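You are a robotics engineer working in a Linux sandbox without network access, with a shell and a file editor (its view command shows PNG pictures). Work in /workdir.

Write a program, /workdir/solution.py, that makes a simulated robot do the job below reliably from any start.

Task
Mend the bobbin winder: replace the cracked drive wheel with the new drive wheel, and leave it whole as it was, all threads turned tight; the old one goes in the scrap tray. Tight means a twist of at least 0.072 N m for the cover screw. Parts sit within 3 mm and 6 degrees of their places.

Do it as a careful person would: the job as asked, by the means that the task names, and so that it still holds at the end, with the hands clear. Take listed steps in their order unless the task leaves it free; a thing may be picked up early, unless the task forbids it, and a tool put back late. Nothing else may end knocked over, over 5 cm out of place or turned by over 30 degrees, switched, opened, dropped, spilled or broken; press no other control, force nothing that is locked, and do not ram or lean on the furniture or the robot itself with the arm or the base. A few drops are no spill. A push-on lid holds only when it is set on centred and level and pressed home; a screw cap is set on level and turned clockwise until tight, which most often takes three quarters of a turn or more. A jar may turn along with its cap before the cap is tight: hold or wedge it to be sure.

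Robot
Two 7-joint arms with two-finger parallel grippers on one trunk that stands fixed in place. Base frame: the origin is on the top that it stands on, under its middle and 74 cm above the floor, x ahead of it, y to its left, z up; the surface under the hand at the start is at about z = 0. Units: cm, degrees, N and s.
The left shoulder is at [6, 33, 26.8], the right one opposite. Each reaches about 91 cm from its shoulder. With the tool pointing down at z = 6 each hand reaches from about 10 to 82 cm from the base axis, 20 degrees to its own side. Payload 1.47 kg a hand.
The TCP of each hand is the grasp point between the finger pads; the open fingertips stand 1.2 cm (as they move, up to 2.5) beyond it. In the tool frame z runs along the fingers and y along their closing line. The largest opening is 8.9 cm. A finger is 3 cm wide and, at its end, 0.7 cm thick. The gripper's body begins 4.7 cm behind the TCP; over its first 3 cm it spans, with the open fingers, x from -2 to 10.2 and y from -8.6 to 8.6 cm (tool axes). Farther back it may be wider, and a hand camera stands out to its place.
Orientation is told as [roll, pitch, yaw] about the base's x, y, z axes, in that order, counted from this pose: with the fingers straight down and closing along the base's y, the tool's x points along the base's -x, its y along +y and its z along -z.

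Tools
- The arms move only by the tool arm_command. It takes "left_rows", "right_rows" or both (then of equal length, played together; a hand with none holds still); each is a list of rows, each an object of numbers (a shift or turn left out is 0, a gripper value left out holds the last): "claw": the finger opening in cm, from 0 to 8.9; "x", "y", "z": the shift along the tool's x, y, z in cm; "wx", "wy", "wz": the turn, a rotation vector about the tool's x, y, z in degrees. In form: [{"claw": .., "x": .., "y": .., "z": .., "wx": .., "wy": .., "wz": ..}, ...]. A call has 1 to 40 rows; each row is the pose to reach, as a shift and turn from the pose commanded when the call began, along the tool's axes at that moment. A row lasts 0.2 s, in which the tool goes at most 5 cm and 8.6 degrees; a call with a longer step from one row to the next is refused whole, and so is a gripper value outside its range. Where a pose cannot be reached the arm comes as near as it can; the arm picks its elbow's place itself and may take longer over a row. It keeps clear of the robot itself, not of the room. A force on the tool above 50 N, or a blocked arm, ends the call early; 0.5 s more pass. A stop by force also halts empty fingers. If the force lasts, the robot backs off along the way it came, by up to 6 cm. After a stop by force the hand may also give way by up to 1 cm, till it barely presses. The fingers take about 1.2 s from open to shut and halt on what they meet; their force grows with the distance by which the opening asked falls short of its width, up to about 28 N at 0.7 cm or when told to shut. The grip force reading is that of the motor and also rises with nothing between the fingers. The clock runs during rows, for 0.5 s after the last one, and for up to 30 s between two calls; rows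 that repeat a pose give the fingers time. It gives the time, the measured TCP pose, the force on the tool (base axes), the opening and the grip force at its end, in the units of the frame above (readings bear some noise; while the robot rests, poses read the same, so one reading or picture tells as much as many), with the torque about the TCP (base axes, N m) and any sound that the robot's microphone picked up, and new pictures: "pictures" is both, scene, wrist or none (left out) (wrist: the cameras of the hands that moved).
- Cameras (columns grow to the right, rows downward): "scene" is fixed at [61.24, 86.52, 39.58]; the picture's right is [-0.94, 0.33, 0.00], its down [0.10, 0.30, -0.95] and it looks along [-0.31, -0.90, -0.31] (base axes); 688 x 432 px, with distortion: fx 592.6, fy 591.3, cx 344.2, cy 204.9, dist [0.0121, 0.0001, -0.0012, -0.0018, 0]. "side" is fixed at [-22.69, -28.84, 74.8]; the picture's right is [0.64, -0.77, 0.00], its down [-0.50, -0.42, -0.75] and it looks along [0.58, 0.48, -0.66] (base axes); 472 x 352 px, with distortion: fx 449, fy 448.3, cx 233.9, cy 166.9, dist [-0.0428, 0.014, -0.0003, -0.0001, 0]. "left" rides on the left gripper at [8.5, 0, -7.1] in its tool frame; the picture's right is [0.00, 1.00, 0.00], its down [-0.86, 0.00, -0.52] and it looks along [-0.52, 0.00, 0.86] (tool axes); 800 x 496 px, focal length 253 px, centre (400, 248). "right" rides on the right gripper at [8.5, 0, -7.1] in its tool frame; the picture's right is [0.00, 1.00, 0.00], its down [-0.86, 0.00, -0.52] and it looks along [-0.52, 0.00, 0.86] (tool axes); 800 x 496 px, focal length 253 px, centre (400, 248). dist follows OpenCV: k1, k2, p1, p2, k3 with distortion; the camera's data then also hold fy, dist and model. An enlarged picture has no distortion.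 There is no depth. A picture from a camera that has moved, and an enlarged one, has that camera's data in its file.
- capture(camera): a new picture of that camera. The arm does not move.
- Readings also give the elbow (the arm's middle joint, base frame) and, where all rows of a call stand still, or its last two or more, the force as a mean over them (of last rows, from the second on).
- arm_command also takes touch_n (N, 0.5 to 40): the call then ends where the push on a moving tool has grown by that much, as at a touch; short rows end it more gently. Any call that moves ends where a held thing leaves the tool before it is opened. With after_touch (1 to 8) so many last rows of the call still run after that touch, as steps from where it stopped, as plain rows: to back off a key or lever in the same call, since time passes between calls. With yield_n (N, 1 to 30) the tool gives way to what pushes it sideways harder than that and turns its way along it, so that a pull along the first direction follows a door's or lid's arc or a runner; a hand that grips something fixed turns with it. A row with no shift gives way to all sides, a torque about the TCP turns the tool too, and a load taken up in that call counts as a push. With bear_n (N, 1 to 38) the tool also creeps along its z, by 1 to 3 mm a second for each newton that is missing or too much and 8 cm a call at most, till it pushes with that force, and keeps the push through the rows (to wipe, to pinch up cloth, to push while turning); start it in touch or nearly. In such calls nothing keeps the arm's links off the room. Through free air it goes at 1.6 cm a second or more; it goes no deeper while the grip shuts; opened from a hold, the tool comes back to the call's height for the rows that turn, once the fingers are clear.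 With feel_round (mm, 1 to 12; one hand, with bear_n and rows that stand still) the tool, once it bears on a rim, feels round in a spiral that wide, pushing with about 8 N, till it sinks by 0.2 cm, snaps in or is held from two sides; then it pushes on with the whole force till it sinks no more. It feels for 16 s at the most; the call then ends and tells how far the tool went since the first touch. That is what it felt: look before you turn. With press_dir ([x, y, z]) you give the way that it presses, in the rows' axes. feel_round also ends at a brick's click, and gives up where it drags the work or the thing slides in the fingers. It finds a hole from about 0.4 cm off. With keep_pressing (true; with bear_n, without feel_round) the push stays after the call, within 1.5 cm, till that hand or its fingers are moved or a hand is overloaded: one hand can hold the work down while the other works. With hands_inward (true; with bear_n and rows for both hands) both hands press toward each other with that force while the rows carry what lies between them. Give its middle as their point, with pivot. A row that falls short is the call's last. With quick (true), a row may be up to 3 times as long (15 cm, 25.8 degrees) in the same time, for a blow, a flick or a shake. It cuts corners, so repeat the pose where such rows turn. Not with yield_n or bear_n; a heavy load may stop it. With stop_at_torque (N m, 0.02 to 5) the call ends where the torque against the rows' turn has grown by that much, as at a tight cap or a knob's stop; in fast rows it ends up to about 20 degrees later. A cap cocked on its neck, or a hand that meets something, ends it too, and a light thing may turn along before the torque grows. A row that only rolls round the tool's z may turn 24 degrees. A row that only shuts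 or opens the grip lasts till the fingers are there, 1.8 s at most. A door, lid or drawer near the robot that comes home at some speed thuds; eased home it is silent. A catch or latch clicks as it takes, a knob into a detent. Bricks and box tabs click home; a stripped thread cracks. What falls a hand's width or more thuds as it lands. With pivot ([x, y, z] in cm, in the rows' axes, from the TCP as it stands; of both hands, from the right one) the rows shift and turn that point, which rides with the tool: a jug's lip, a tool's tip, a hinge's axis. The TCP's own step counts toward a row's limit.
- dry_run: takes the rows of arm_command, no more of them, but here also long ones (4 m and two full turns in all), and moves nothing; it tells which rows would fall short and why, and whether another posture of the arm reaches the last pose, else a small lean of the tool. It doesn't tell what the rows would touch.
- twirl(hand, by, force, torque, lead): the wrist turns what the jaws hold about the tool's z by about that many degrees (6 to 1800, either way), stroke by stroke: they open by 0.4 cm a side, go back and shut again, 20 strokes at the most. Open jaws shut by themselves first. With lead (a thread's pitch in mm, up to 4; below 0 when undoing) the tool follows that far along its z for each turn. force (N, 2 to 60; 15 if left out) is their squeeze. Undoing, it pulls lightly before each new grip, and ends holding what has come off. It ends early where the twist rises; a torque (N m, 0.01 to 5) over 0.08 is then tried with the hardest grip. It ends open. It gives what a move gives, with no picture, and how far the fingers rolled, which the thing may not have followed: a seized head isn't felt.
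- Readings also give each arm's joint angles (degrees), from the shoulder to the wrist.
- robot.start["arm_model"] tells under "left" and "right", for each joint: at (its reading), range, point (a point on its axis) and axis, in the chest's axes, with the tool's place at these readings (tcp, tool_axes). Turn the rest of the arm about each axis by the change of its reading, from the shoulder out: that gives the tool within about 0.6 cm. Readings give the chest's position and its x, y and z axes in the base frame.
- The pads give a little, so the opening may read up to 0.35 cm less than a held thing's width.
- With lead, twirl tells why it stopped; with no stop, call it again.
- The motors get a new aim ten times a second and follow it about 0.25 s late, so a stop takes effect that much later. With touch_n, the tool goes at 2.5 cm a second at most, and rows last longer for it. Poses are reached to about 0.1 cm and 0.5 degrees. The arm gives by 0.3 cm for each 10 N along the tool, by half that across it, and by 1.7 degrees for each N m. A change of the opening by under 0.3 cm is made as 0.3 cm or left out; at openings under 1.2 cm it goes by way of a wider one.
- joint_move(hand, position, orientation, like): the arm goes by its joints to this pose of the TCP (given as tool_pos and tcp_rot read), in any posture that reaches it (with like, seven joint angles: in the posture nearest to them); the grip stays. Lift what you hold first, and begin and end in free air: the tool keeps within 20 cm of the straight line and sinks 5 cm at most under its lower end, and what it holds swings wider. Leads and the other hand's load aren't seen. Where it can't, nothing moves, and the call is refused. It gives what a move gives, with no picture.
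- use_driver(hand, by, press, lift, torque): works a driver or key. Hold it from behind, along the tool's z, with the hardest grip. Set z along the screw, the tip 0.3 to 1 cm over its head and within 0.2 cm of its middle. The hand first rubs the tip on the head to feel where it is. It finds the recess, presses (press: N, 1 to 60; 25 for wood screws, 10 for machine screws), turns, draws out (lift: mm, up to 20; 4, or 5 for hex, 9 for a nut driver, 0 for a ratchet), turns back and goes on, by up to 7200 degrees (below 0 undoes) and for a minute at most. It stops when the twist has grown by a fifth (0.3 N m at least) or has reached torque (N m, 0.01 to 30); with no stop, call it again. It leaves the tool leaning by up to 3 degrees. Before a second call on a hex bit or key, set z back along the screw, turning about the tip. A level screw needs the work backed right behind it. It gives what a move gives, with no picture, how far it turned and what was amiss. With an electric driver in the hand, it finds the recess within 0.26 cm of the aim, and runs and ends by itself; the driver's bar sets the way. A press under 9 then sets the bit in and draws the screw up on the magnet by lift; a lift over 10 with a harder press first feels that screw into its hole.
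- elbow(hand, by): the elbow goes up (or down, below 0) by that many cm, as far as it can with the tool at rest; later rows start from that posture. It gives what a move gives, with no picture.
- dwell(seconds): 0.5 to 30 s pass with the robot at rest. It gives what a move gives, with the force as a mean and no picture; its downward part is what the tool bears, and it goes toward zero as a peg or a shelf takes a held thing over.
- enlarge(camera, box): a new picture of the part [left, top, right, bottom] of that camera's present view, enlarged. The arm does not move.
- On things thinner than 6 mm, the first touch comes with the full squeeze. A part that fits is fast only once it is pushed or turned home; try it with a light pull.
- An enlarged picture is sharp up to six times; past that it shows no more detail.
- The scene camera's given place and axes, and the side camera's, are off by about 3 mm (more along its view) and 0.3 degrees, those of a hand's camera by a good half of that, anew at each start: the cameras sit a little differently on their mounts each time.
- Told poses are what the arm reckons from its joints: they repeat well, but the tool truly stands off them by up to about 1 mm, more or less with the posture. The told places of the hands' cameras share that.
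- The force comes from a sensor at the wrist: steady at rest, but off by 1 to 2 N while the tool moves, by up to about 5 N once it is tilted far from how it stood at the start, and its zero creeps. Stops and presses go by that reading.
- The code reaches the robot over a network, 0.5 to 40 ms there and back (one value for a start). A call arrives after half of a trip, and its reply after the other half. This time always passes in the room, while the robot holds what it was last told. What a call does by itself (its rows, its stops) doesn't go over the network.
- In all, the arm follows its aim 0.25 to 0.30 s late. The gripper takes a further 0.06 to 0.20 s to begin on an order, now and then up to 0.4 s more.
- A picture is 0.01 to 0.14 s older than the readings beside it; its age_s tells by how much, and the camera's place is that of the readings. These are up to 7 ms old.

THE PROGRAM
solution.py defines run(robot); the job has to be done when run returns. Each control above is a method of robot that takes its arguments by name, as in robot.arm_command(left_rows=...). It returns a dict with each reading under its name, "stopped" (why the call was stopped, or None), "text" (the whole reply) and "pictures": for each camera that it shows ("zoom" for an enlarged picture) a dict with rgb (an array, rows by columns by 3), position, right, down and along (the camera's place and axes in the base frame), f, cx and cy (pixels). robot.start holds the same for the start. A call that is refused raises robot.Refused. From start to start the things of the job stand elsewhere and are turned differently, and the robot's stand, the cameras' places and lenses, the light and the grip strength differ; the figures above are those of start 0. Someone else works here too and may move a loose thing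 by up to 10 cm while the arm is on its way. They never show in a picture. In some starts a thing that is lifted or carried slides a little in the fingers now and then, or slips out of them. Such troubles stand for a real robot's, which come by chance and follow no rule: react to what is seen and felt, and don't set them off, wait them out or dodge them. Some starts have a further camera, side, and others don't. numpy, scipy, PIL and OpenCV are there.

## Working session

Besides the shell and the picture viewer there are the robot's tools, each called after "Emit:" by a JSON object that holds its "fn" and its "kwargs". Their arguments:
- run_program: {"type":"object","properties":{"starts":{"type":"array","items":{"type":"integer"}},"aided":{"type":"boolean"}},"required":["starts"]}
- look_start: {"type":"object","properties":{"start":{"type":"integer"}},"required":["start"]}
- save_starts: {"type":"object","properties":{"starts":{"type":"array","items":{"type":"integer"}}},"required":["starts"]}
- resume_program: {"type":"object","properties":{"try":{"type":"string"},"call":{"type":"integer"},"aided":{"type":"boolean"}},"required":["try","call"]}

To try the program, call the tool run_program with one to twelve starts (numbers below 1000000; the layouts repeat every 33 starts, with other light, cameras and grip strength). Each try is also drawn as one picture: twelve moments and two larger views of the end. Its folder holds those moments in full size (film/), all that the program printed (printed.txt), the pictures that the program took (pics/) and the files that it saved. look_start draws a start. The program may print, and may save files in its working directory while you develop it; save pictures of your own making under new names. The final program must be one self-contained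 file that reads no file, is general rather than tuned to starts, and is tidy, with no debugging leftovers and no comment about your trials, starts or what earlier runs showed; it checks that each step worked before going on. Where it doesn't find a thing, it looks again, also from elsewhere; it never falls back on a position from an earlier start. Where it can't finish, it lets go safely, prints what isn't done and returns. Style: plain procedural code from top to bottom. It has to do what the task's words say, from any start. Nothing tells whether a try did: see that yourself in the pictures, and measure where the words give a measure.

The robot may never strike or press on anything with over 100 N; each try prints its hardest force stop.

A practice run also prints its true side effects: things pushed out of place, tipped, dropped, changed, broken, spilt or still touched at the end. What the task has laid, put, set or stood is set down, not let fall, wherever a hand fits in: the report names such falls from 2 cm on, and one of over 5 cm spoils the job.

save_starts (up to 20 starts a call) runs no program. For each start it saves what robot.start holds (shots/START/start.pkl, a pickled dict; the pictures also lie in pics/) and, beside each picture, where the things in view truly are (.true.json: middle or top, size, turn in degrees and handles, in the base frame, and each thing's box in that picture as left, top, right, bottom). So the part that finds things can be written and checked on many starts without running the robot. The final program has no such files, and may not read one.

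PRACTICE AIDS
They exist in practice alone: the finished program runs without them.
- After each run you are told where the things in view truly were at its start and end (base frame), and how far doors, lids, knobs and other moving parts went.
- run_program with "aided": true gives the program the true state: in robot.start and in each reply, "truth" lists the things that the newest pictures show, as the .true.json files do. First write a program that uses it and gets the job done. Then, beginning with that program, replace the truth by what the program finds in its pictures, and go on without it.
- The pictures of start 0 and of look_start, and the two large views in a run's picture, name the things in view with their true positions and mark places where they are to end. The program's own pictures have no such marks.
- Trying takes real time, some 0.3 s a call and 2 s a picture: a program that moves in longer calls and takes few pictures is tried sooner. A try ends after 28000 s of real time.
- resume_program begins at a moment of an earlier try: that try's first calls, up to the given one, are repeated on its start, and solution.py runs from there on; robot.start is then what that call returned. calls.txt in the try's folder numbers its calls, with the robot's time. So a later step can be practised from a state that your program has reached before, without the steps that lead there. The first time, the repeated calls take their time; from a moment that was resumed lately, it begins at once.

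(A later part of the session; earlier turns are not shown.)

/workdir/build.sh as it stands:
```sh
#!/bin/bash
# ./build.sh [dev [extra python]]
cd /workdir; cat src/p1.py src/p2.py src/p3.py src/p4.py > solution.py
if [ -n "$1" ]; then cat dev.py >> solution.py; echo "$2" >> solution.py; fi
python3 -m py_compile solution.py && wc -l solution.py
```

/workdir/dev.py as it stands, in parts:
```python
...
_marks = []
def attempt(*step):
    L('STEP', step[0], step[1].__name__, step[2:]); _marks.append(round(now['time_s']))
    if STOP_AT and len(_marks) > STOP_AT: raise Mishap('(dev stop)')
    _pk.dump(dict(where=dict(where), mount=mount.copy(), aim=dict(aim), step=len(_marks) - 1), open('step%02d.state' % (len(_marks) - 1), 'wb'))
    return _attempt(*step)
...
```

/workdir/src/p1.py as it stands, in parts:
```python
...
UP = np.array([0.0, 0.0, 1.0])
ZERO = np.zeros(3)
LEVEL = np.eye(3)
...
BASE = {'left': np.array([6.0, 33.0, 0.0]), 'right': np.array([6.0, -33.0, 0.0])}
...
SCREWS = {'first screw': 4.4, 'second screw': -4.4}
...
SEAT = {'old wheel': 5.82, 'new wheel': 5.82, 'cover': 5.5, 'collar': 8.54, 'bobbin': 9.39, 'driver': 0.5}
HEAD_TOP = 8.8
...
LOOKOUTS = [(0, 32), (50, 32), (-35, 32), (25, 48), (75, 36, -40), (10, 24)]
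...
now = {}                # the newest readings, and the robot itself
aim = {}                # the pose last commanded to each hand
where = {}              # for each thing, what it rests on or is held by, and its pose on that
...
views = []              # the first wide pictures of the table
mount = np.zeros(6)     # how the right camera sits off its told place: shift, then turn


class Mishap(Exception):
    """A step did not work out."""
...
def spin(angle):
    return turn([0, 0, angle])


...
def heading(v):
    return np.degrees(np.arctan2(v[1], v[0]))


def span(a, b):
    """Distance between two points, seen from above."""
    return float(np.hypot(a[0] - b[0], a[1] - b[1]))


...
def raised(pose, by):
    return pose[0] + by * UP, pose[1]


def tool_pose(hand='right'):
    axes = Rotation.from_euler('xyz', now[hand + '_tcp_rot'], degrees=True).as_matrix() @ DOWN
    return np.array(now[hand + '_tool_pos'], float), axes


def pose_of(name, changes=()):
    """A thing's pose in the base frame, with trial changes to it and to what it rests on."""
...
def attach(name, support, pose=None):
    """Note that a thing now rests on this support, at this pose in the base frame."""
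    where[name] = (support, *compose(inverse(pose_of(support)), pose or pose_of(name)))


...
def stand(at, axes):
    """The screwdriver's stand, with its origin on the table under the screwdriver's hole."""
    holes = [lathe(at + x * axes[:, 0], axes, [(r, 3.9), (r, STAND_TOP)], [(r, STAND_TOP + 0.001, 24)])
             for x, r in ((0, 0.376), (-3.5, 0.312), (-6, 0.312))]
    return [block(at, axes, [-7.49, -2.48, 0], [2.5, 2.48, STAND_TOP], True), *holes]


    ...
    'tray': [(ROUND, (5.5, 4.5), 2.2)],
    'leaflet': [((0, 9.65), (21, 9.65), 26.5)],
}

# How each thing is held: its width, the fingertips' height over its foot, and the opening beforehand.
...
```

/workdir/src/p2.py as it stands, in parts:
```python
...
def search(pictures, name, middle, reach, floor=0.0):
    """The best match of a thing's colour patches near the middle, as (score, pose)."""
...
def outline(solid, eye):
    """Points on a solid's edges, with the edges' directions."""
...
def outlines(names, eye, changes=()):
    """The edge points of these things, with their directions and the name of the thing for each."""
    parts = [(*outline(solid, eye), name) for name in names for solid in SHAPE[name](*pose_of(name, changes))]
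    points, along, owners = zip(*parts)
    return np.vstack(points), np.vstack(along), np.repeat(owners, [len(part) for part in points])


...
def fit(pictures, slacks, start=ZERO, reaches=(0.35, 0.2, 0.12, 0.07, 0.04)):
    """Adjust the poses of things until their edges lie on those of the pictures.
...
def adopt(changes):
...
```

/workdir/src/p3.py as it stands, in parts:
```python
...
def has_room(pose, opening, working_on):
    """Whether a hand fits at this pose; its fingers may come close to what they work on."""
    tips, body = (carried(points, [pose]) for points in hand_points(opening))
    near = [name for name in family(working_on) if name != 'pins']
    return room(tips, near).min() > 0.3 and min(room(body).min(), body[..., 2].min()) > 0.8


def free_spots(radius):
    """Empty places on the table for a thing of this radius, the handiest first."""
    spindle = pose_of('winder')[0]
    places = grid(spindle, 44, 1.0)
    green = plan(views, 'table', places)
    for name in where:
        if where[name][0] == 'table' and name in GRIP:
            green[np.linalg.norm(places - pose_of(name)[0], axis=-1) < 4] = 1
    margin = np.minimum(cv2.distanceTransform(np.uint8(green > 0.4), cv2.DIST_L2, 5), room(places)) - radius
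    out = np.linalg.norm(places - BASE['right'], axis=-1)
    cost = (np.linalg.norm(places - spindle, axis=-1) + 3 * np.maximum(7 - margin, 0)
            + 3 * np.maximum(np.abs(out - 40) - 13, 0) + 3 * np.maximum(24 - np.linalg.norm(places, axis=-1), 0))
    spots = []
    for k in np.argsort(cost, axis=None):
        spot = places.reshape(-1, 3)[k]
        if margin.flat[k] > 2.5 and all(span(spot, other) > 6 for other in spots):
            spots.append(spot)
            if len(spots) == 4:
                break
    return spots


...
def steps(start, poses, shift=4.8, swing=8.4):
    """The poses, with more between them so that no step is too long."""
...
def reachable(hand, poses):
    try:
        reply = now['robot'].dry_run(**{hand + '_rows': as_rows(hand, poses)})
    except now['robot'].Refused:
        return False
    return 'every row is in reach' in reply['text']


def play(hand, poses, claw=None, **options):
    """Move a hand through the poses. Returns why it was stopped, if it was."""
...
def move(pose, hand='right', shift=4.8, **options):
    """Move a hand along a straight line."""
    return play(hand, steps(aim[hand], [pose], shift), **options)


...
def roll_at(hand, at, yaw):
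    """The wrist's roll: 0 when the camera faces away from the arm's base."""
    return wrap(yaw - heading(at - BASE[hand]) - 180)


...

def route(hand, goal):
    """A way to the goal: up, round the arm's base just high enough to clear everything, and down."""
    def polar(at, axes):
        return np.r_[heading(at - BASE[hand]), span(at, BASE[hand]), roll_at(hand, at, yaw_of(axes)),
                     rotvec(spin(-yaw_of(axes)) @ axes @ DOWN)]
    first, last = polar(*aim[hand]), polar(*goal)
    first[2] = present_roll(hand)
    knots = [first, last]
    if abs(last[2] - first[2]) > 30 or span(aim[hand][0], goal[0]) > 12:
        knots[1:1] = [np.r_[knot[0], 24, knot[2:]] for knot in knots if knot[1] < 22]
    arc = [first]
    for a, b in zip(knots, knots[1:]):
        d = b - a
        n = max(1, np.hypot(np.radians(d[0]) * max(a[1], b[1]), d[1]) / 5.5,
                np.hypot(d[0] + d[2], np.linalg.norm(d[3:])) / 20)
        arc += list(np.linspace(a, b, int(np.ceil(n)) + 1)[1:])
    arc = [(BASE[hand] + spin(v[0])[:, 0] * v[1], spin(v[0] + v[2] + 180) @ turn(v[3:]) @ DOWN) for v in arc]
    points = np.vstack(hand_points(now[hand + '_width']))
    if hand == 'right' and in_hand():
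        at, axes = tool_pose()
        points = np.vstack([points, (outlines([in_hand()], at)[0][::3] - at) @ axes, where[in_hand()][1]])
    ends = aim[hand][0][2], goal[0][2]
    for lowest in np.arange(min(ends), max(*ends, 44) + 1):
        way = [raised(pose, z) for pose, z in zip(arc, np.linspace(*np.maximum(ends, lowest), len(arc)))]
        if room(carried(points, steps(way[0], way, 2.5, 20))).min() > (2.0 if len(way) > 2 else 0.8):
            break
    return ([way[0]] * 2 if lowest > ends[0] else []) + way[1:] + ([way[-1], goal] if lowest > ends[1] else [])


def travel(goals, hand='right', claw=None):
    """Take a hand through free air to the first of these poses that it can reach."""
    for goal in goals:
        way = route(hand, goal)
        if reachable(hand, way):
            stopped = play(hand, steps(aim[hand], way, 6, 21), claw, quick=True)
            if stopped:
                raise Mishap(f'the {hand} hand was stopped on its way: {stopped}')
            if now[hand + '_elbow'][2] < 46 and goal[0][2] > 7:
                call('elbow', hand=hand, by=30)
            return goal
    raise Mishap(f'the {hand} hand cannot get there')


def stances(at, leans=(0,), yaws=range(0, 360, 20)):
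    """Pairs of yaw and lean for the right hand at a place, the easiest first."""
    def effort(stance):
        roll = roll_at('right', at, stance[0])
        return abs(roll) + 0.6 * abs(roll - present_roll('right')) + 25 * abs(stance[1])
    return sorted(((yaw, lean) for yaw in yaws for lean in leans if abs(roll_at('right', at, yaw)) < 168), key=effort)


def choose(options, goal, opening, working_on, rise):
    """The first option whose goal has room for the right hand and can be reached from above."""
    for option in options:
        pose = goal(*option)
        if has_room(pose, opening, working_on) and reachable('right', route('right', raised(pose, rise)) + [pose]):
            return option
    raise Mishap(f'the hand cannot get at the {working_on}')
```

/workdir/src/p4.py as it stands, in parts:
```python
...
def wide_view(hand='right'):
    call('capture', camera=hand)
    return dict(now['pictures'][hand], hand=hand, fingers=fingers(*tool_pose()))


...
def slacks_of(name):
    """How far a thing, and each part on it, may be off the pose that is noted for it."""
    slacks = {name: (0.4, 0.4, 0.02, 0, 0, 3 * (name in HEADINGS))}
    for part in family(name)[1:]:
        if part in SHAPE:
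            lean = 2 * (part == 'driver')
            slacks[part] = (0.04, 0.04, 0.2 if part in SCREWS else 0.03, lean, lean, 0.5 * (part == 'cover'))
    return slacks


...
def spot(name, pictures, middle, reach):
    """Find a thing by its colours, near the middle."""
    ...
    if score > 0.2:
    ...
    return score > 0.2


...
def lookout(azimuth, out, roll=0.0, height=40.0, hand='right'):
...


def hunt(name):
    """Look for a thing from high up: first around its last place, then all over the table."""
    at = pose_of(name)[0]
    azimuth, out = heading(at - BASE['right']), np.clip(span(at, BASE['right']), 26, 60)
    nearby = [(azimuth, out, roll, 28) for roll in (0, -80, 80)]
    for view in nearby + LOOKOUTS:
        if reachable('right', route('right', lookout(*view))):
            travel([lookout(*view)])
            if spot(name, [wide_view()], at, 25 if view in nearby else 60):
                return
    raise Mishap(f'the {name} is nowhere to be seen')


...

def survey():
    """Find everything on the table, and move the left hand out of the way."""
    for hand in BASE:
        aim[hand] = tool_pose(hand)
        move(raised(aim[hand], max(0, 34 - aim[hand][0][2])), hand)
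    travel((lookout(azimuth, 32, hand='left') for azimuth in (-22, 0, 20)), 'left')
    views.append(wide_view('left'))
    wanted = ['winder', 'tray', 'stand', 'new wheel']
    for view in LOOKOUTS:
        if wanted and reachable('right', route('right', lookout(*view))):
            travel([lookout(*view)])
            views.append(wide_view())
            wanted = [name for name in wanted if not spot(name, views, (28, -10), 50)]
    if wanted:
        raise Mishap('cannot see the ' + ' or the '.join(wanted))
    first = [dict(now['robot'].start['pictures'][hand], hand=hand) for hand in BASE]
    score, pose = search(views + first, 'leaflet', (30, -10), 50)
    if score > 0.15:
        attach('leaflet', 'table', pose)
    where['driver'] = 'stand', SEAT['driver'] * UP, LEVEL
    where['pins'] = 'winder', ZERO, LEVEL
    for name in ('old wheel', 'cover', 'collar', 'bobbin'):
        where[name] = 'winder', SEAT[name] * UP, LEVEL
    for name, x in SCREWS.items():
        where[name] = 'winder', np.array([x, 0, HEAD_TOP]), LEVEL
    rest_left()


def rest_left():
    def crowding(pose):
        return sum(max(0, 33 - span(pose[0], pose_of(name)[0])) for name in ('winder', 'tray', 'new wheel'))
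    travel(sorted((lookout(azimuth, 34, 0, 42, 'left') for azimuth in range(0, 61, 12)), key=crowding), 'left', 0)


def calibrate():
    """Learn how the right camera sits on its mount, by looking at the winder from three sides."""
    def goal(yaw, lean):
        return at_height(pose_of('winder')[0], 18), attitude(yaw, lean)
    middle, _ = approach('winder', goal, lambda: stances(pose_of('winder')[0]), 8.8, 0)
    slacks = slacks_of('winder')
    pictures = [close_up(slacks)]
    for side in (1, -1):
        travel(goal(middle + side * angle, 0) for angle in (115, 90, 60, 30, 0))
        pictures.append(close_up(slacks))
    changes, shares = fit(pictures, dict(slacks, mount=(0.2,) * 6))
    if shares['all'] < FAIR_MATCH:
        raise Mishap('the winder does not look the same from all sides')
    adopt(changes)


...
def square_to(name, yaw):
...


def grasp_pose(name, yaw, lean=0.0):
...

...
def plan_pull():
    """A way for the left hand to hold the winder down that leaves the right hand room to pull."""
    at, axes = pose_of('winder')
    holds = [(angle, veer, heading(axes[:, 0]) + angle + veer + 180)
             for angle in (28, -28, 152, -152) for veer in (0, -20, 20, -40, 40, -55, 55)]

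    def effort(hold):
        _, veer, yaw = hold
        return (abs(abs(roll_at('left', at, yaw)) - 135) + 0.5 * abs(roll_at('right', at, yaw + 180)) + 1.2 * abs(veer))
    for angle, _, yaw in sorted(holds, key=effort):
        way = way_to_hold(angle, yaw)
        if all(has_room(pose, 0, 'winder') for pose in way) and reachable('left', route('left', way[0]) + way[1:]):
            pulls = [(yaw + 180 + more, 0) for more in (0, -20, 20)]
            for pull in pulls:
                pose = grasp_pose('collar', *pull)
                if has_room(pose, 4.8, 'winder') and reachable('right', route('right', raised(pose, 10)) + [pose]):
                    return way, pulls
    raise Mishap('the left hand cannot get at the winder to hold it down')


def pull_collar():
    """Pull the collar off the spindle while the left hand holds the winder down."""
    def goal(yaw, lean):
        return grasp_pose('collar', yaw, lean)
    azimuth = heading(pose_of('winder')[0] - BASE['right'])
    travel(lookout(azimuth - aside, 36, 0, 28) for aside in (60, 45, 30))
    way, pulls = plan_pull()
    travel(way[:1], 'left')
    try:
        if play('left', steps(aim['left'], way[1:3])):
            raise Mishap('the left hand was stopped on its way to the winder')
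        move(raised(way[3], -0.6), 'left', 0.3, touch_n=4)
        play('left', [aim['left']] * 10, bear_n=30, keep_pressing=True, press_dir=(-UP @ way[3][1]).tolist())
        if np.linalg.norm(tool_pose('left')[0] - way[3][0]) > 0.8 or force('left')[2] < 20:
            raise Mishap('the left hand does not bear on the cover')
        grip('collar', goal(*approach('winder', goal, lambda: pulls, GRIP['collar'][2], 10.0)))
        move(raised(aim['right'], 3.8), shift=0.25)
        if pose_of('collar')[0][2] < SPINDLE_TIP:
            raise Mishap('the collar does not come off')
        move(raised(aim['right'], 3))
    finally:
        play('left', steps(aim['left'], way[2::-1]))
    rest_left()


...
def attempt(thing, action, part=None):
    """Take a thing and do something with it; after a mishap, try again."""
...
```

```bash
cd /workdir && cat > ed.py <<'E'
def sub(f,*pairs):
    s=open(f).read()
    for a,b in zip(pairs[::2],pairs[1::2]):
        assert s.count(a)==1,(f,s.count(a),a)
        s=s.replace(a,b)
    open(f,'w').write(s)
def func(f,name,new):
    import re
    s=open(f).read(); i=s.index('\ndef '+name+'(')+1
    m=re.search(r'\n\n\n(?=\S)|\n\n\n\Z',s[i:]); j=i+m.start() if m else len(s)
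    open(f,'w').write(s[:i]+new.strip('\n')+s[j:] if new else s[:i]+s[j+3:])
E
python3 - <<'E'
from ed import *
sub('src/p1.py',"""    'leaflet': [((0, 9.65), (21, 9.65), 26.5)],
""","""    'leaflet': [((0, 9.65), (21, 9.65), 26.5)],
    'wall': [((0, 50), (200, 50), 200)],
""","""mount = np.zeros(6)     # how the right camera sits off its told place: shift, then turn
""","""mount = np.zeros(6)     # how the right camera sits off its told place: shift, then turn
mount_slack = np.full(6, 0.2)
""")
sub('src/p2.py',"""    points, along, owners = zip(*parts)""","""    points, along, owners = zip(*parts)""",
"""    parts = [(*outline(solid, eye), name) for name in names for solid in SHAPE[name](*pose_of(name, changes))]""",
"""    parts = [(*outline(solid, eye), name)
             for name in names if name in SHAPE for solid in SHAPE[name](*pose_of(name, changes))]""")
sub('src/p3.py',"""            + 3 * np.maximum(np.abs(out - 40) - 13, 0) + 3 * np.maximum(24 - np.linalg.norm(places, axis=-1), 0))""",
"""            + 3 * np.maximum(np.abs(out - 40) - 13, 0) + 3 * np.maximum(24 - np.linalg.norm(places, axis=-1), 0)
            + 3 * np.maximum(30 - np.linalg.norm(places - BASE['left'], axis=-1), 0))""",
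"""            break
    return ([way[0]] * 2 if lowest > ends[0] else []) + way[1:] + ([way[-1], goal] if lowest > ends[1] else [])
""","""            rise, descent = [way[0]] * 2 * bool(lowest > ends[0]), [way[-1], goal] * bool(lowest > ends[1])
            way = rise + way[1:] + descent
            return way if reachable(hand, way + list(then)) else None
    return None
""",'''def route(hand, goal):
    """A way to the goal: up, round the arm's base just high enough to clear everything, and down."""''',
'''def route(hand, goal, then=()):
    """A way to the goal, round the arm's base and just high enough to clear everything.

    Gives None where the arm could not follow that way, and then these further poses.
    """''',"""        if reachable(hand, way):
            stopped""","""        if way:
            stopped""",
"reachable('right', route('right', raised(pose, rise)) + [pose])","route('right', raised(pose, rise), [pose])",
"abs(roll_at('right', at, yaw)) < 168","abs(roll_at('right', at, yaw)) < 165")
sub('src/p4.py',"""0.5 * (part == 'cover'))
    return slacks""","""0.5 * (part == 'cover'))
    return dict(slacks, mount=mount_slack.copy())""",
"        if reachable('right', route('right', lookout(*view))):","        if route('right', lookout(*view)):",
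"""    changes, shares = fit(pictures, dict(slacks, mount=(0.2,) * 6))""","""    changes, shares = fit(pictures, slacks)""",
"""        raise Mishap('the winder does not look the same from all sides')
    adopt(changes)""","""        raise Mishap('the winder does not look the same from all sides')
    adopt(changes)
    mount_slack[:] = 0""",
"reachable('left', route('left', way[0]) + way[1:])","route('left', way[0], way[1:])",
"""            pulls = [(yaw + 180 + more, 0) for more in (0, -20, 20)]
            for pull in pulls:
                pose = grasp_pose('collar', *pull)
                if has_room(pose, 4.8, 'winder') and reachable('right', route('right', raised(pose, 10)) + [pose]):
""","""            pulls = [(yaw + 180 + more, 0) for more in (0, -20, 20) if abs(roll_at('right', at, yaw + 180 + more)) < 165]
            for pull in pulls:
                pose = grasp_pose('collar', *pull)
                if has_room(pose, 4.8, 'winder') and route('right', raised(pose, 10), [pose]):
""","""        play('left', steps(aim['left'], way[2::-1]))""","""        move(raised(aim['left'], 2.5), 'left')
        play('left', steps(aim['left'], way[1::-1]))""")
func('src/p4.py','survey','''
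def survey():
    """Find everything on the table, and move the left hand out of the way."""
    for hand in BASE:
        aim[hand] = tool_pose(hand)
        move(raised(aim[hand], max(0, 34 - aim[hand][0][2])), hand)
    azimuth = max(-42, heading(aim['left'][0] - BASE['left']))
    travel((lookout(azimuth, out, hand='left') for out in (32, 36, 28)), 'left')
    views[:] = [wide_view('left')]
    wanted = ['winder', 'tray', 'stand', 'new wheel']
    for view in LOOKOUTS:
        if wanted and route('right', lookout(*view)):
            travel([lookout(*view)])
            views.append(wide_view())
            wanted = [name for name in wanted if not spot(name, views[-2:], (28, -10), 50)]
    if wanted:
        raise Mishap('cannot see the ' + ' or the '.join(wanted))
    find_leaflet()
    where['driver'] = 'stand', SEAT['driver'] * UP, LEVEL
    where['pins'] = 'winder', ZERO, LEVEL
    for name in ('old wheel', 'cover', 'collar', 'bobbin'):
        where[name] = 'winder', SEAT[name] * UP, LEVEL
    for name, x in SCREWS.items():
        where[name] = 'winder', np.array([x, 0, HEAD_TOP]), LEVEL
    rest_left()


def find_leaflet():
    """Find the leaflet; the wall runs close behind it, along the table like the screwdriver's stand."""
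    first = [dict(now['robot'].start['pictures'][hand], hand=hand) for hand in BASE]
    score, (at, axes) = search(views + first, 'leaflet', (30, -10), 50)
    if score < 0.15:
        raise Mishap('cannot see where the leaflet stands')
    attach('leaflet', 'table', (at, axes))
    along = spin(square_to('stand', heading(axes[:, 0])))
    corners = [at + axes @ [x, 19.3, 0] for x in (-21, 21)]
    attach('wall', 'table', (max(corners, key=lambda corner: corner @ along[:, 1]), along))
''')
func('src/p4.py','rest_left','''
def rest_left():
    """Take the left hand to where it is least in the way."""
    def crowding(pose):
        return sum(max(0, 33 - span(pose[0], pose_of(name)[0])) for name in ('winder', 'tray', 'new wheel'))
    rests = [lookout(azimuth, 30, 0, 42, 'left') for azimuth in range(-50, 61, 10)]
    travel(sorted((pose for pose in rests if has_room(pose, 12, 'winder')), key=crowding), 'left', 0)
''')
sub('dev.py',"def attempt(*step):","def attempt(*step):")
E
./build.sh dev "STOP_AT=4"; sed -n '/^def route/,/^def stances/p' solution.py
```

```text
1313 solution.py
def route(hand, goal, then=()):
    """A way to the goal, round the arm's base and just high enough to clear everything.

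    Gives None where the arm could not follow that way, and then these further poses.
    """
    def polar(at, axes):
        return np.r_[heading(at - BASE[hand]), span(at, BASE[hand]), roll_at(hand, at, yaw_of(axes)),
                     rotvec(spin(-yaw_of(axes)) @ axes @ DOWN)]
    first, last = polar(*aim[hand]), polar(*goal)
    first[2] = present_roll(hand)
    knots = [first, last]
    if abs(last[2] - first[2]) > 30 or span(aim[hand][0], goal[0]) > 12:
        knots[1:1] = [np.r_[knot[0], 24, knot[2:]] for knot in knots if knot[1] < 22]
    arc = [first]
    for a, b in zip(knots, knots[1:]):
        d = b - a
        n = max(1, np.hypot(np.radians(d[0]) * max(a[1], b[1]), d[1]) / 5.5,
                np.hypot(d[0] + d[2], np.linalg.norm(d[3:])) / 20)
        arc += list(np.linspace(a, b, int(np.ceil(n)) + 1)[1:])
    arc = [(BASE[hand] + spin(v[0])[:, 0] * v[1], spin(v[0] + v[2] + 180) @ turn(v[3:]) @ DOWN) for v in arc]
    points = np.vstack(hand_points(now[hand + '_width']))
    if hand == 'right' and in_hand():
        at, axes = tool_pose()
        points = np.vstack([points, (outlines([in_hand()], at)[0][::3] - at) @ axes, where[in_hand()][1]])
    ends = aim[hand][0][2], goal[0][2]
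    for lowest in np.arange(min(ends), max(*ends, 44) + 1):
        way = [raised(pose, z) for pose, z in zip(arc, np.linspace(*np.maximum(ends, lowest), len(arc)))]
        if room(carried(points, steps(way[0], way, 2.5, 20))).min() > (2.0 if len(way) > 2 else 0.8):
            rise, descent = [way[0]] * 2 * bool(lowest > ends[0]), [way[-1], goal] * bool(lowest > ends[1])
            way = rise + way[1:] + descent
            return way if reachable(hand, way + list(then)) else None
    return None


def travel(goals, hand='right', claw=None):
    """Take a hand through free air to the first of these poses that it can reach."""
    for goal in goals:
        way = route(hand, goal)
        if way:
            stopped = play(hand, steps(aim[hand], way, 6, 21), claw, quick=True)
            if stopped:
                raise Mishap(f'the {hand} hand was stopped on its way: {stopped}')
            if now[hand + '_elbow'][2] < 46 and goal[0][2] > 7:
                call('elbow', hand=hand, by=30)
            return goal
    raise Mishap(f'the {hand} hand cannot get there')


def stances(at, leans=(0,), yaws=range(0, 360, 20)):
```

Emit:
{"fn": "run_program", "kwargs": {"starts": [2,8,15,14,50,13,24,27], "aided": true}}

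```text
start 2: the program ran to its end; ended at 94 s after 98 calls; force stops 0; side effects: none; picture: runs/024_start2/film.png
truly, at the start (base frame, cm): bobbin winder middle [14.2, -17.8, 5.5], turned -50.0 degrees; new drive wheel middle [24.4, -4.5, 1.1], turned -119.0 degrees; wheel cover middle [12.2, -15.5, 6.9], turned -50.0 degrees; bobbin middle [12.2, -15.5, 10.0], turned -50.0 degrees; cover screw middle [9.4, -12.2, 8.0], turned -50.0 degrees; cover screw middle [15.1, -18.9, 8.0], turned -50.0 degrees; bobbin collar middle [12.2, -15.5, 9.0], turned -50.0 degrees; scrap top [16.5, 3.5, 0.4], turned -30.0 degrees; cross screwdriver middle [49.2, -31.6, 7.8], turned -45.0 degrees; leaflet middle [49.7, 3.1, 13.3], turned -35.0 degrees; scrap tray middle [16.5, 3.5, 1.1], turned -30.0 degrees
truly, at the end (base frame, cm): bobbin winder middle [14.2, -17.8, 5.5], turned -50.0 degrees; new drive wheel middle [24.4, -4.5, 1.1], turned -119.0 degrees; wheel cover middle [12.2, -15.6, 6.9], turned -50.0 degrees; bobbin middle [31.3, -14.5, 0.6], turned -68.0 degrees; cover screw middle [9.4, -12.2, 8.0], turned -50.0 degrees; cover screw middle [15.1, -18.9, 8.0], turned -50.0 degrees; bobbin collar middle [32.3, -27.5, 0.5], turned -48.0 degrees; scrap top [16.5, 3.5, 0.4], turned -30.0 degrees; scrap tray middle [16.5, 3.5, 1.1], turned -30.0 degrees; leaflet middle [49.7, 3.1, 13.3], turned -35.0 degrees
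Trying again: the left hand cannot get there.
  t 73.5 step 3
Stopped: (dev stop). Not done: undo the first screw; undo the second screw; stand the screwdriver aside; take the cover off; lay the cracked wheel in the scrap tray; fit the new wheel; put the cover on; tighten the first screw; tighten the second screw; put the screwdriver back; put the collar on; press the collar home; put the bobbin on.
t 93.5 cpu 9

start 8: the program ran to its end; ended at 74 s after 68 calls; force stops 0; side effects: none; picture: runs/024_start8/film.png
truly, at the start (base frame, cm): bobbin winder middle [34.6, -17.0, 5.5], turned -3.0 degrees; new drive wheel middle [38.2, -45.8, 1.1], turned 40.0 degrees; wheel cover middle [31.6, -16.8, 6.9], turned -3.0 degrees; bobbin middle [31.6, -16.8, 10.0], turned -3.0 degrees; cover screw middle [27.2, -16.6, 8.0], turned -3.0 degrees; cover screw middle [36.0, -17.0, 8.0], turned -3.0 degrees; bobbin collar middle [31.6, -16.8, 9.0], turned -3.0 degrees; scrap top [16.9, -3.8, 0.4], turned -58.0 degrees; cross screwdriver middle [51.2, -29.6, 7.8], turned -42.0 degrees; leaflet middle [47.0, 11.9, 13.3], turned -39.0 degrees; scrap tray middle [16.9, -3.8, 1.1], turned -58.0 degrees
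truly, at the end (base frame, cm): bobbin winder middle [34.6, -17.0, 5.5], turned -3.0 degrees; new drive wheel middle [38.2, -45.8, 1.1], turned 40.0 degrees; wheel cover middle [31.6, -16.8, 6.9], turned -2.0 degrees; bobbin middle [33.6, -1.8, 0.6], turned 17.0 degrees; cover screw middle [27.2, -16.6, 8.0], turned -3.0 degrees; cover screw middle [36.0, -17.0, 8.0], turned -3.0 degrees; bobbin collar middle [33.7, -31.8, 0.5], turned 30.0 degrees; scrap top [16.9, -3.8, 0.4], turned -58.0 degrees; cross screwdriver middle [51.2, -29.6, 7.8], turned -42.0 degrees; scrap tray middle [16.9, -3.8, 1.1], turned -58.0 degrees; leaflet middle [47.0, 11.9, 13.3], turned -39.0 degrees
Stopped: (dev stop). Not done: undo the first screw; undo the second screw; stand the screwdriver aside; take the cover off; lay the cracked wheel in the scrap tray; fit the new wheel; put the cover on; tighten the first screw; tighten the second screw; put the screwdriver back; put the collar on; press the collar home; put the bobbin on.
t 74.0 cpu 9

start 15: the program ran to its end; ended at 85 s after 81 calls; force stops 0; side effects: none; picture: runs/024_start15/film.png
truly, at the start (base frame, cm): bobbin winder middle [24.1, -23.5, 5.5], turned 11.0 degrees; new drive wheel middle [29.3, -44.9, 1.1], turned 14.0 degrees; wheel cover middle [21.2, -24.1, 6.9], turned 11.0 degrees; bobbin middle [21.2, -24.1, 10.0], turned 11.0 degrees; cover screw middle [16.9, -24.9, 8.0], turned 11.0 degrees; cover screw middle [25.5, -23.2, 8.0], turned 11.0 degrees; bobbin collar middle [21.2, -24.0, 9.0], turned 11.0 degrees; scrap top [9.3, -11.3, 0.4], turned -47.0 degrees; leaflet middle [44.3, 7.7, 13.3], turned -54.0 degrees; cross screwdriver middle [52.9, -29.9, 7.8], turned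 -38.0 degrees
truly, at the end (base frame, cm): bobbin winder middle [24.1, -23.5, 5.5], turned 11.0 degrees; new drive wheel middle [29.3, -44.9, 1.1], turned 14.0 degrees; wheel cover middle [21.2, -24.1, 6.9], turned 11.0 degrees; bobbin middle [24.1, -7.8, 0.6], turned 53.0 degrees; cover screw middle [16.9, -24.9, 8.0], turned 11.0 degrees; cover screw middle [25.5, -23.2, 8.0], turned 11.0 degrees; bobbin collar middle [36.5, -36.3, 0.5], turned 112.0 degrees; scrap top [9.3, -11.3, 0.4], turned -47.0 degrees; cross screwdriver middle [52.9, -29.9, 7.8], turned -38.0 degrees; scrap tray middle [9.3, -11.3, 1.1], turned -47.0 degrees; leaflet middle [44.3, 7.7, 13.3], turned -54.0 degrees
Stopped: (dev stop). Not done: undo the first screw; undo the second screw; stand the screwdriver aside; take the cover off; lay the cracked wheel in the scrap tray; fit the new wheel; put the cover on; tighten the first screw; tighten the second screw; put the screwdriver back; put the collar on; press the collar home; put the bobbin on.
t 84.8 cpu 11

start 14: the program ran to its end; ended at 92 s after 92 calls; force stops 0; side effects: none; picture: runs/024_start14/film.png
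truly, at the start (base frame, cm): bobbin winder middle [23.5, -8.6, 5.5], turned -2.0 degrees; new drive wheel middle [26.7, -28.1, 1.1], turned -121.0 degrees; wheel cover middle [20.5, -8.5, 6.9], turned -2.0 degrees; bobbin middle [20.5, -8.5, 10.0], turned -2.0 degrees; cover screw middle [16.1, -8.3, 8.0], turned -2.0 degrees; cover screw middle [24.9, -8.7, 8.0], turned -2.0 degrees; bobbin collar middle [20.5, -8.5, 9.0], turned -2.0 degrees; scrap top [11.4, 14.0, 0.4], turned -82.0 degrees; cross screwdriver middle [42.5, -24.9, 7.8], turned -46.0 degrees; leaflet middle [44.6, 3.1, 13.3], turned -47.0 degrees
truly, at the end (base frame, cm): bobbin winder middle [23.5, -8.6, 5.5], turned -2.0 degrees; new drive wheel middle [26.7, -28.1, 1.1], turned -121.0 degrees; wheel cover middle [20.5, -8.5, 6.9], turned -2.0 degrees; bobbin middle [23.6, 3.5, 0.6], turned 37.0 degrees; cover screw middle [16.1, -8.3, 8.0], turned -2.0 degrees; cover screw middle [24.9, -8.7, 8.0], turned -2.0 degrees; bobbin collar middle [38.6, -12.5, 0.5], turned -28.0 degrees; scrap top [11.4, 14.0, 0.4], turned -82.0 degrees; cross screwdriver middle [42.5, -24.9, 7.8], turned -46.0 degrees; leaflet middle [44.6, 3.1, 13.3], turned -47.0 degrees; scrap tray middle [11.4, 14.0, 1.1], turned -82.0 degrees
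Trying again: the left hand cannot get there.
  t 71.2 step 3
Stopped: (dev stop). Not done: undo the first screw; undo the second screw; stand the screwdriver aside; take the cover off; lay the cracked wheel in the scrap tray; fit the new wheel; put the cover on; tighten the first screw; tighten the second screw; put the screwdriver back; put the collar on; press the collar home; put the bobbin on.
t 91.9 cpu 12

start 50: the program ran to its end; ended at 81 s after 249 calls; force stops 0; side effects: none; picture: runs/024_start50/film.png
truly, at the start (base frame, cm): bobbin winder middle [15.1, -19.0, 5.5], turned -25.0 degrees; new drive wheel middle [35.4, -14.0, 1.1], turned -37.0 degrees; wheel cover middle [12.4, -17.7, 6.9], turned -25.0 degrees; bobbin middle [12.4, -17.7, 10.0], turned -25.0 degrees; cover screw middle [8.4, -15.9, 8.0], turned -25.0 degrees; bobbin collar middle [12.4, -17.7, 9.0], turned -25.0 degrees; scrap top [21.1, 5.4, 0.4], turned 44.0 degrees; leaflet middle [48.8, 3.6, 13.3], turned -55.0 degrees; cross screwdriver middle [46.7, -30.5, 7.8], turned -51.0 degrees; scrap tray middle [21.1, 5.4, 1.1], turned 44.0 degrees
truly, at the end (base frame, cm): bobbin winder middle [15.1, -19.0, 5.5], turned -25.0 degrees; new drive wheel middle [35.4, -14.0, 1.1], turned -37.0 degrees; wheel cover middle [12.4, -17.7, 6.9], turned -25.0 degrees; bobbin middle [26.4, -7.8, 0.6], turned -45.0 degrees; cover screw middle [8.4, -15.9, 8.0], turned -25.0 degrees; cover screw middle [16.4, -19.6, 8.0], turned -25.0 degrees; bobbin collar middle [12.4, -17.7, 9.0], turned -25.0 degrees; scrap top [21.1, 5.4, 0.4], turned 44.0 degrees; cross screwdriver middle [46.7, -30.5, 7.8], turned -51.0 degrees; scrap tray middle [21.1, 5.4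, 1.1], turned 44.0 degrees; leaflet middle [48.8, 3.6, 13.3], turned -55.0 degrees
Trying again: the hand cannot get at the winder.
  t 60.2 step 3
Trying again: the left hand cannot get at the winder to hold it down.
  t 63.4 step 3
Trying again: the left hand cannot get at the winder to hold it down.
  t 67.9 step 3
Trying again: the left hand cannot get at the winder to hold it down.
  t 72.0 step 3
Trying again: the left hand cannot get at the winder to hold it down.
  t 76.0 step 3
Stopped: the left hand cannot get at the winder to hold it down. Not done: pull the collar off; undo the first screw; undo the second screw; stand the screwdriver aside; take the cover off; lay the cracked wheel in the scrap tray; fit the new wheel; put the cover on; tighten the first screw; tighten the second screw; put the screwdriver back; put the collar on; press the collar home; put the bobbin on.
t 80.0 cpu 14

start 13: the program ran to its end; ended at 80 s after 71 calls; force stops 0; side effects: none; picture: runs/024_start13/film.png
truly, at the start (base frame, cm): bobbin winder middle [22.1, -15.9, 5.5], turned -83.0 degrees; new drive wheel middle [-0.2, -18.2, 1.1], turned -47.0 degrees; wheel cover middle [21.7, -12.9, 6.9], turned -83.0 degrees; bobbin middle [21.7, -12.9, 10.0], turned -83.0 degrees; cover screw middle [21.2, -8.5, 8.0], turned -83.0 degrees; cover screw middle [22.3, -17.3, 8.0], turned -83.0 degrees; bobbin collar middle [21.8, -12.9, 9.0], turned -83.0 degrees; scrap top [13.0, 2.7, 0.4], turned -66.0 degrees; cross screwdriver middle [25.2, -40.6, 7.8], turned -85.0 degrees; leaflet middle [45.0, -25.6, 13.3], turned -96.0 degrees; scrap tray middle [13.0, 2.7, 1.1], turned -66.0 degrees
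truly, at the end (base frame, cm): bobbin winder middle [22.1, -16.0, 5.5], turned -83.0 degrees; new drive wheel middle [-0.2, -18.2, 1.1], turned -47.0 degrees; wheel cover middle [21.7, -13.0, 6.9], turned -83.0 degrees; bobbin middle [27.8, 4.2, 0.6], turned -63.0 degrees; cover screw middle [21.2, -8.7, 8.0], turned -83.0 degrees; cover screw middle [22.3, -17.4, 8.0], turned -83.0 degrees; bobbin collar middle [31.9, -2.9, 0.5], turned -8.0 degrees; scrap top [13.0, 2.7, 0.4], turned -66.0 degrees; scrap tray middle [13.0, 2.7, 1.1], turned -66.0 degrees; leaflet middle [45.0, -25.6, 13.3], turned -96.0 degrees; cross screwdriver middle [25.2, -40.6, 7.8], turned -85.0 degrees
Stopped: (dev stop). Not done: undo the first screw; undo the second screw; stand the screwdriver aside; take the cover off; lay the cracked wheel in the scrap tray; fit the new wheel; put the cover on; tighten the first screw; tighten the second screw; put the screwdriver back; put the collar on; press the collar home; put the bobbin on.
t 80.2 cpu 11

start 24: the program ran to its end; ended at 87 s after 97 calls; force stops 0; side effects: none; picture: runs/024_start24/film.png
truly, at the start (base frame, cm): bobbin winder middle [13.3, -5.5, 5.5], turned -84.0 degrees; new drive wheel middle [26.8, -42.0, 1.1], turned 6.0 degrees; wheel cover middle [13.0, -2.5, 6.9], turned -84.0 degrees; bobbin middle [13.0, -2.5, 10.0], turned -84.0 degrees; cover screw middle [12.5, 1.9, 8.0], turned -84.0 degrees; bobbin collar middle [13.0, -2.5, 9.0], turned -84.0 degrees; scrap top [36.6, -8.8, 0.4], turned -161.0 degrees; cross screwdriver middle [37.9, -42.7, 7.8], turned -84.0 degrees; leaflet middle [61.0, -12.9, 13.3], turned -94.0 degrees; scrap tray middle [36.6, -8.8, 1.1],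 turned -161.0 degrees
truly, at the end (base frame, cm): bobbin winder middle [13.3, -5.5, 5.5], turned -84.0 degrees; new drive wheel middle [26.8, -42.0, 1.1], turned 6.0 degrees; wheel cover middle [12.9, -2.5, 6.9], turned -84.0 degrees; bobbin middle [27.9, 3.5, 0.6], turned -104.0 degrees; cover screw middle [12.5, 1.9, 8.0], turned -84.0 degrees; bobbin collar middle [25.0, -2.6, 0.5], turned -8.0 degrees; scrap top [36.6, -8.8, 0.4], turned -161.0 degrees; scrap tray middle [36.6, -8.8, 1.1], turned -161.0 degrees; leaflet middle [61.0, -12.9, 13.3], turned -94.0 degrees; cross screwdriver middle [37.9, -42.7, 7.8], turned -84.0 degrees
Trying again: the left hand cannot get there.
  t 66.9 step 3
Stopped: (dev stop). Not done: undo the first screw; undo the second screw; stand the screwdriver aside; take the cover off; lay the cracked wheel in the scrap tray; fit the new wheel; put the cover on; tighten the first screw; tighten the second screw; put the screwdriver back; put the collar on; press the collar home; put the bobbin on.
t 87.2 cpu 9

start 27: the program ran to its end; ended at 84 s after 92 calls; force stops 0; side effects: none; picture: runs/024_start27/film.png
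truly, at the start (base frame, cm): bobbin winder middle [33.6, -5.0, 5.5], turned -44.0 degrees; new drive wheel middle [13.3, -15.9, 1.1], turned -30.0 degrees; wheel cover middle [31.4, -2.9, 6.9], turned -44.0 degrees; bobbin middle [31.4, -2.9, 10.0], turned -44.0 degrees; cover screw middle [28.3, 0.2, 8.0], turned -44.0 degrees; cover screw middle [34.6, -5.9, 8.0], turned -44.0 degrees; bobbin collar middle [31.4, -2.8, 9.0], turned -44.0 degrees; scrap top [13.7, 10.1, 0.4], turned -16.0 degrees; cross screwdriver middle [51.6, -27.5, 7.8], turned -45.0 degrees; leaflet middle [56.3, 4.5, 13.3], turned -41.0 degrees; scrap tray middle [13.7, 10.1, 1.1], turned -16.0 degrees
truly, at the end (base frame, cm): bobbin winder middle [33.6, -5.0, 5.5], turned -44.0 degrees; new drive wheel middle [13.3, -15.9, 1.1], turned -30.0 degrees; wheel cover middle [31.4, -2.9, 6.9], turned -44.0 degrees; bobbin middle [31.5, -23.8, 0.6], turned -64.0 degrees; cover screw middle [28.3, 0.2, 8.0], turned -44.0 degrees; cover screw middle [34.6, -5.9, 8.0], turned -44.0 degrees; bobbin collar middle [22.5, -11.8, 0.5], turned -49.0 degrees; scrap top [13.7, 10.1, 0.4], turned -16.0 degrees; scrap tray middle [13.7, 10.1, 1.1], turned -16.0 degrees; cross screwdriver middle [51.6, -27.5, 7.8], turned -45.0 degrees; leaflet middle [56.3, 4.5, 13.3], turned -41.0 degrees
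Trying again: the left hand cannot get there.
  t 64.0 step 3
Stopped: (dev stop). Not done: undo the first screw; undo the second screw; stand the screwdriver aside; take the cover off; lay the cracked wheel in the scrap tray; fit the new wheel; put the cover on; tighten the first screw; tighten the second screw; put the screwdriver back; put the collar on; press the collar home; put the bobbin on.
t 83.8 cpu 11
```

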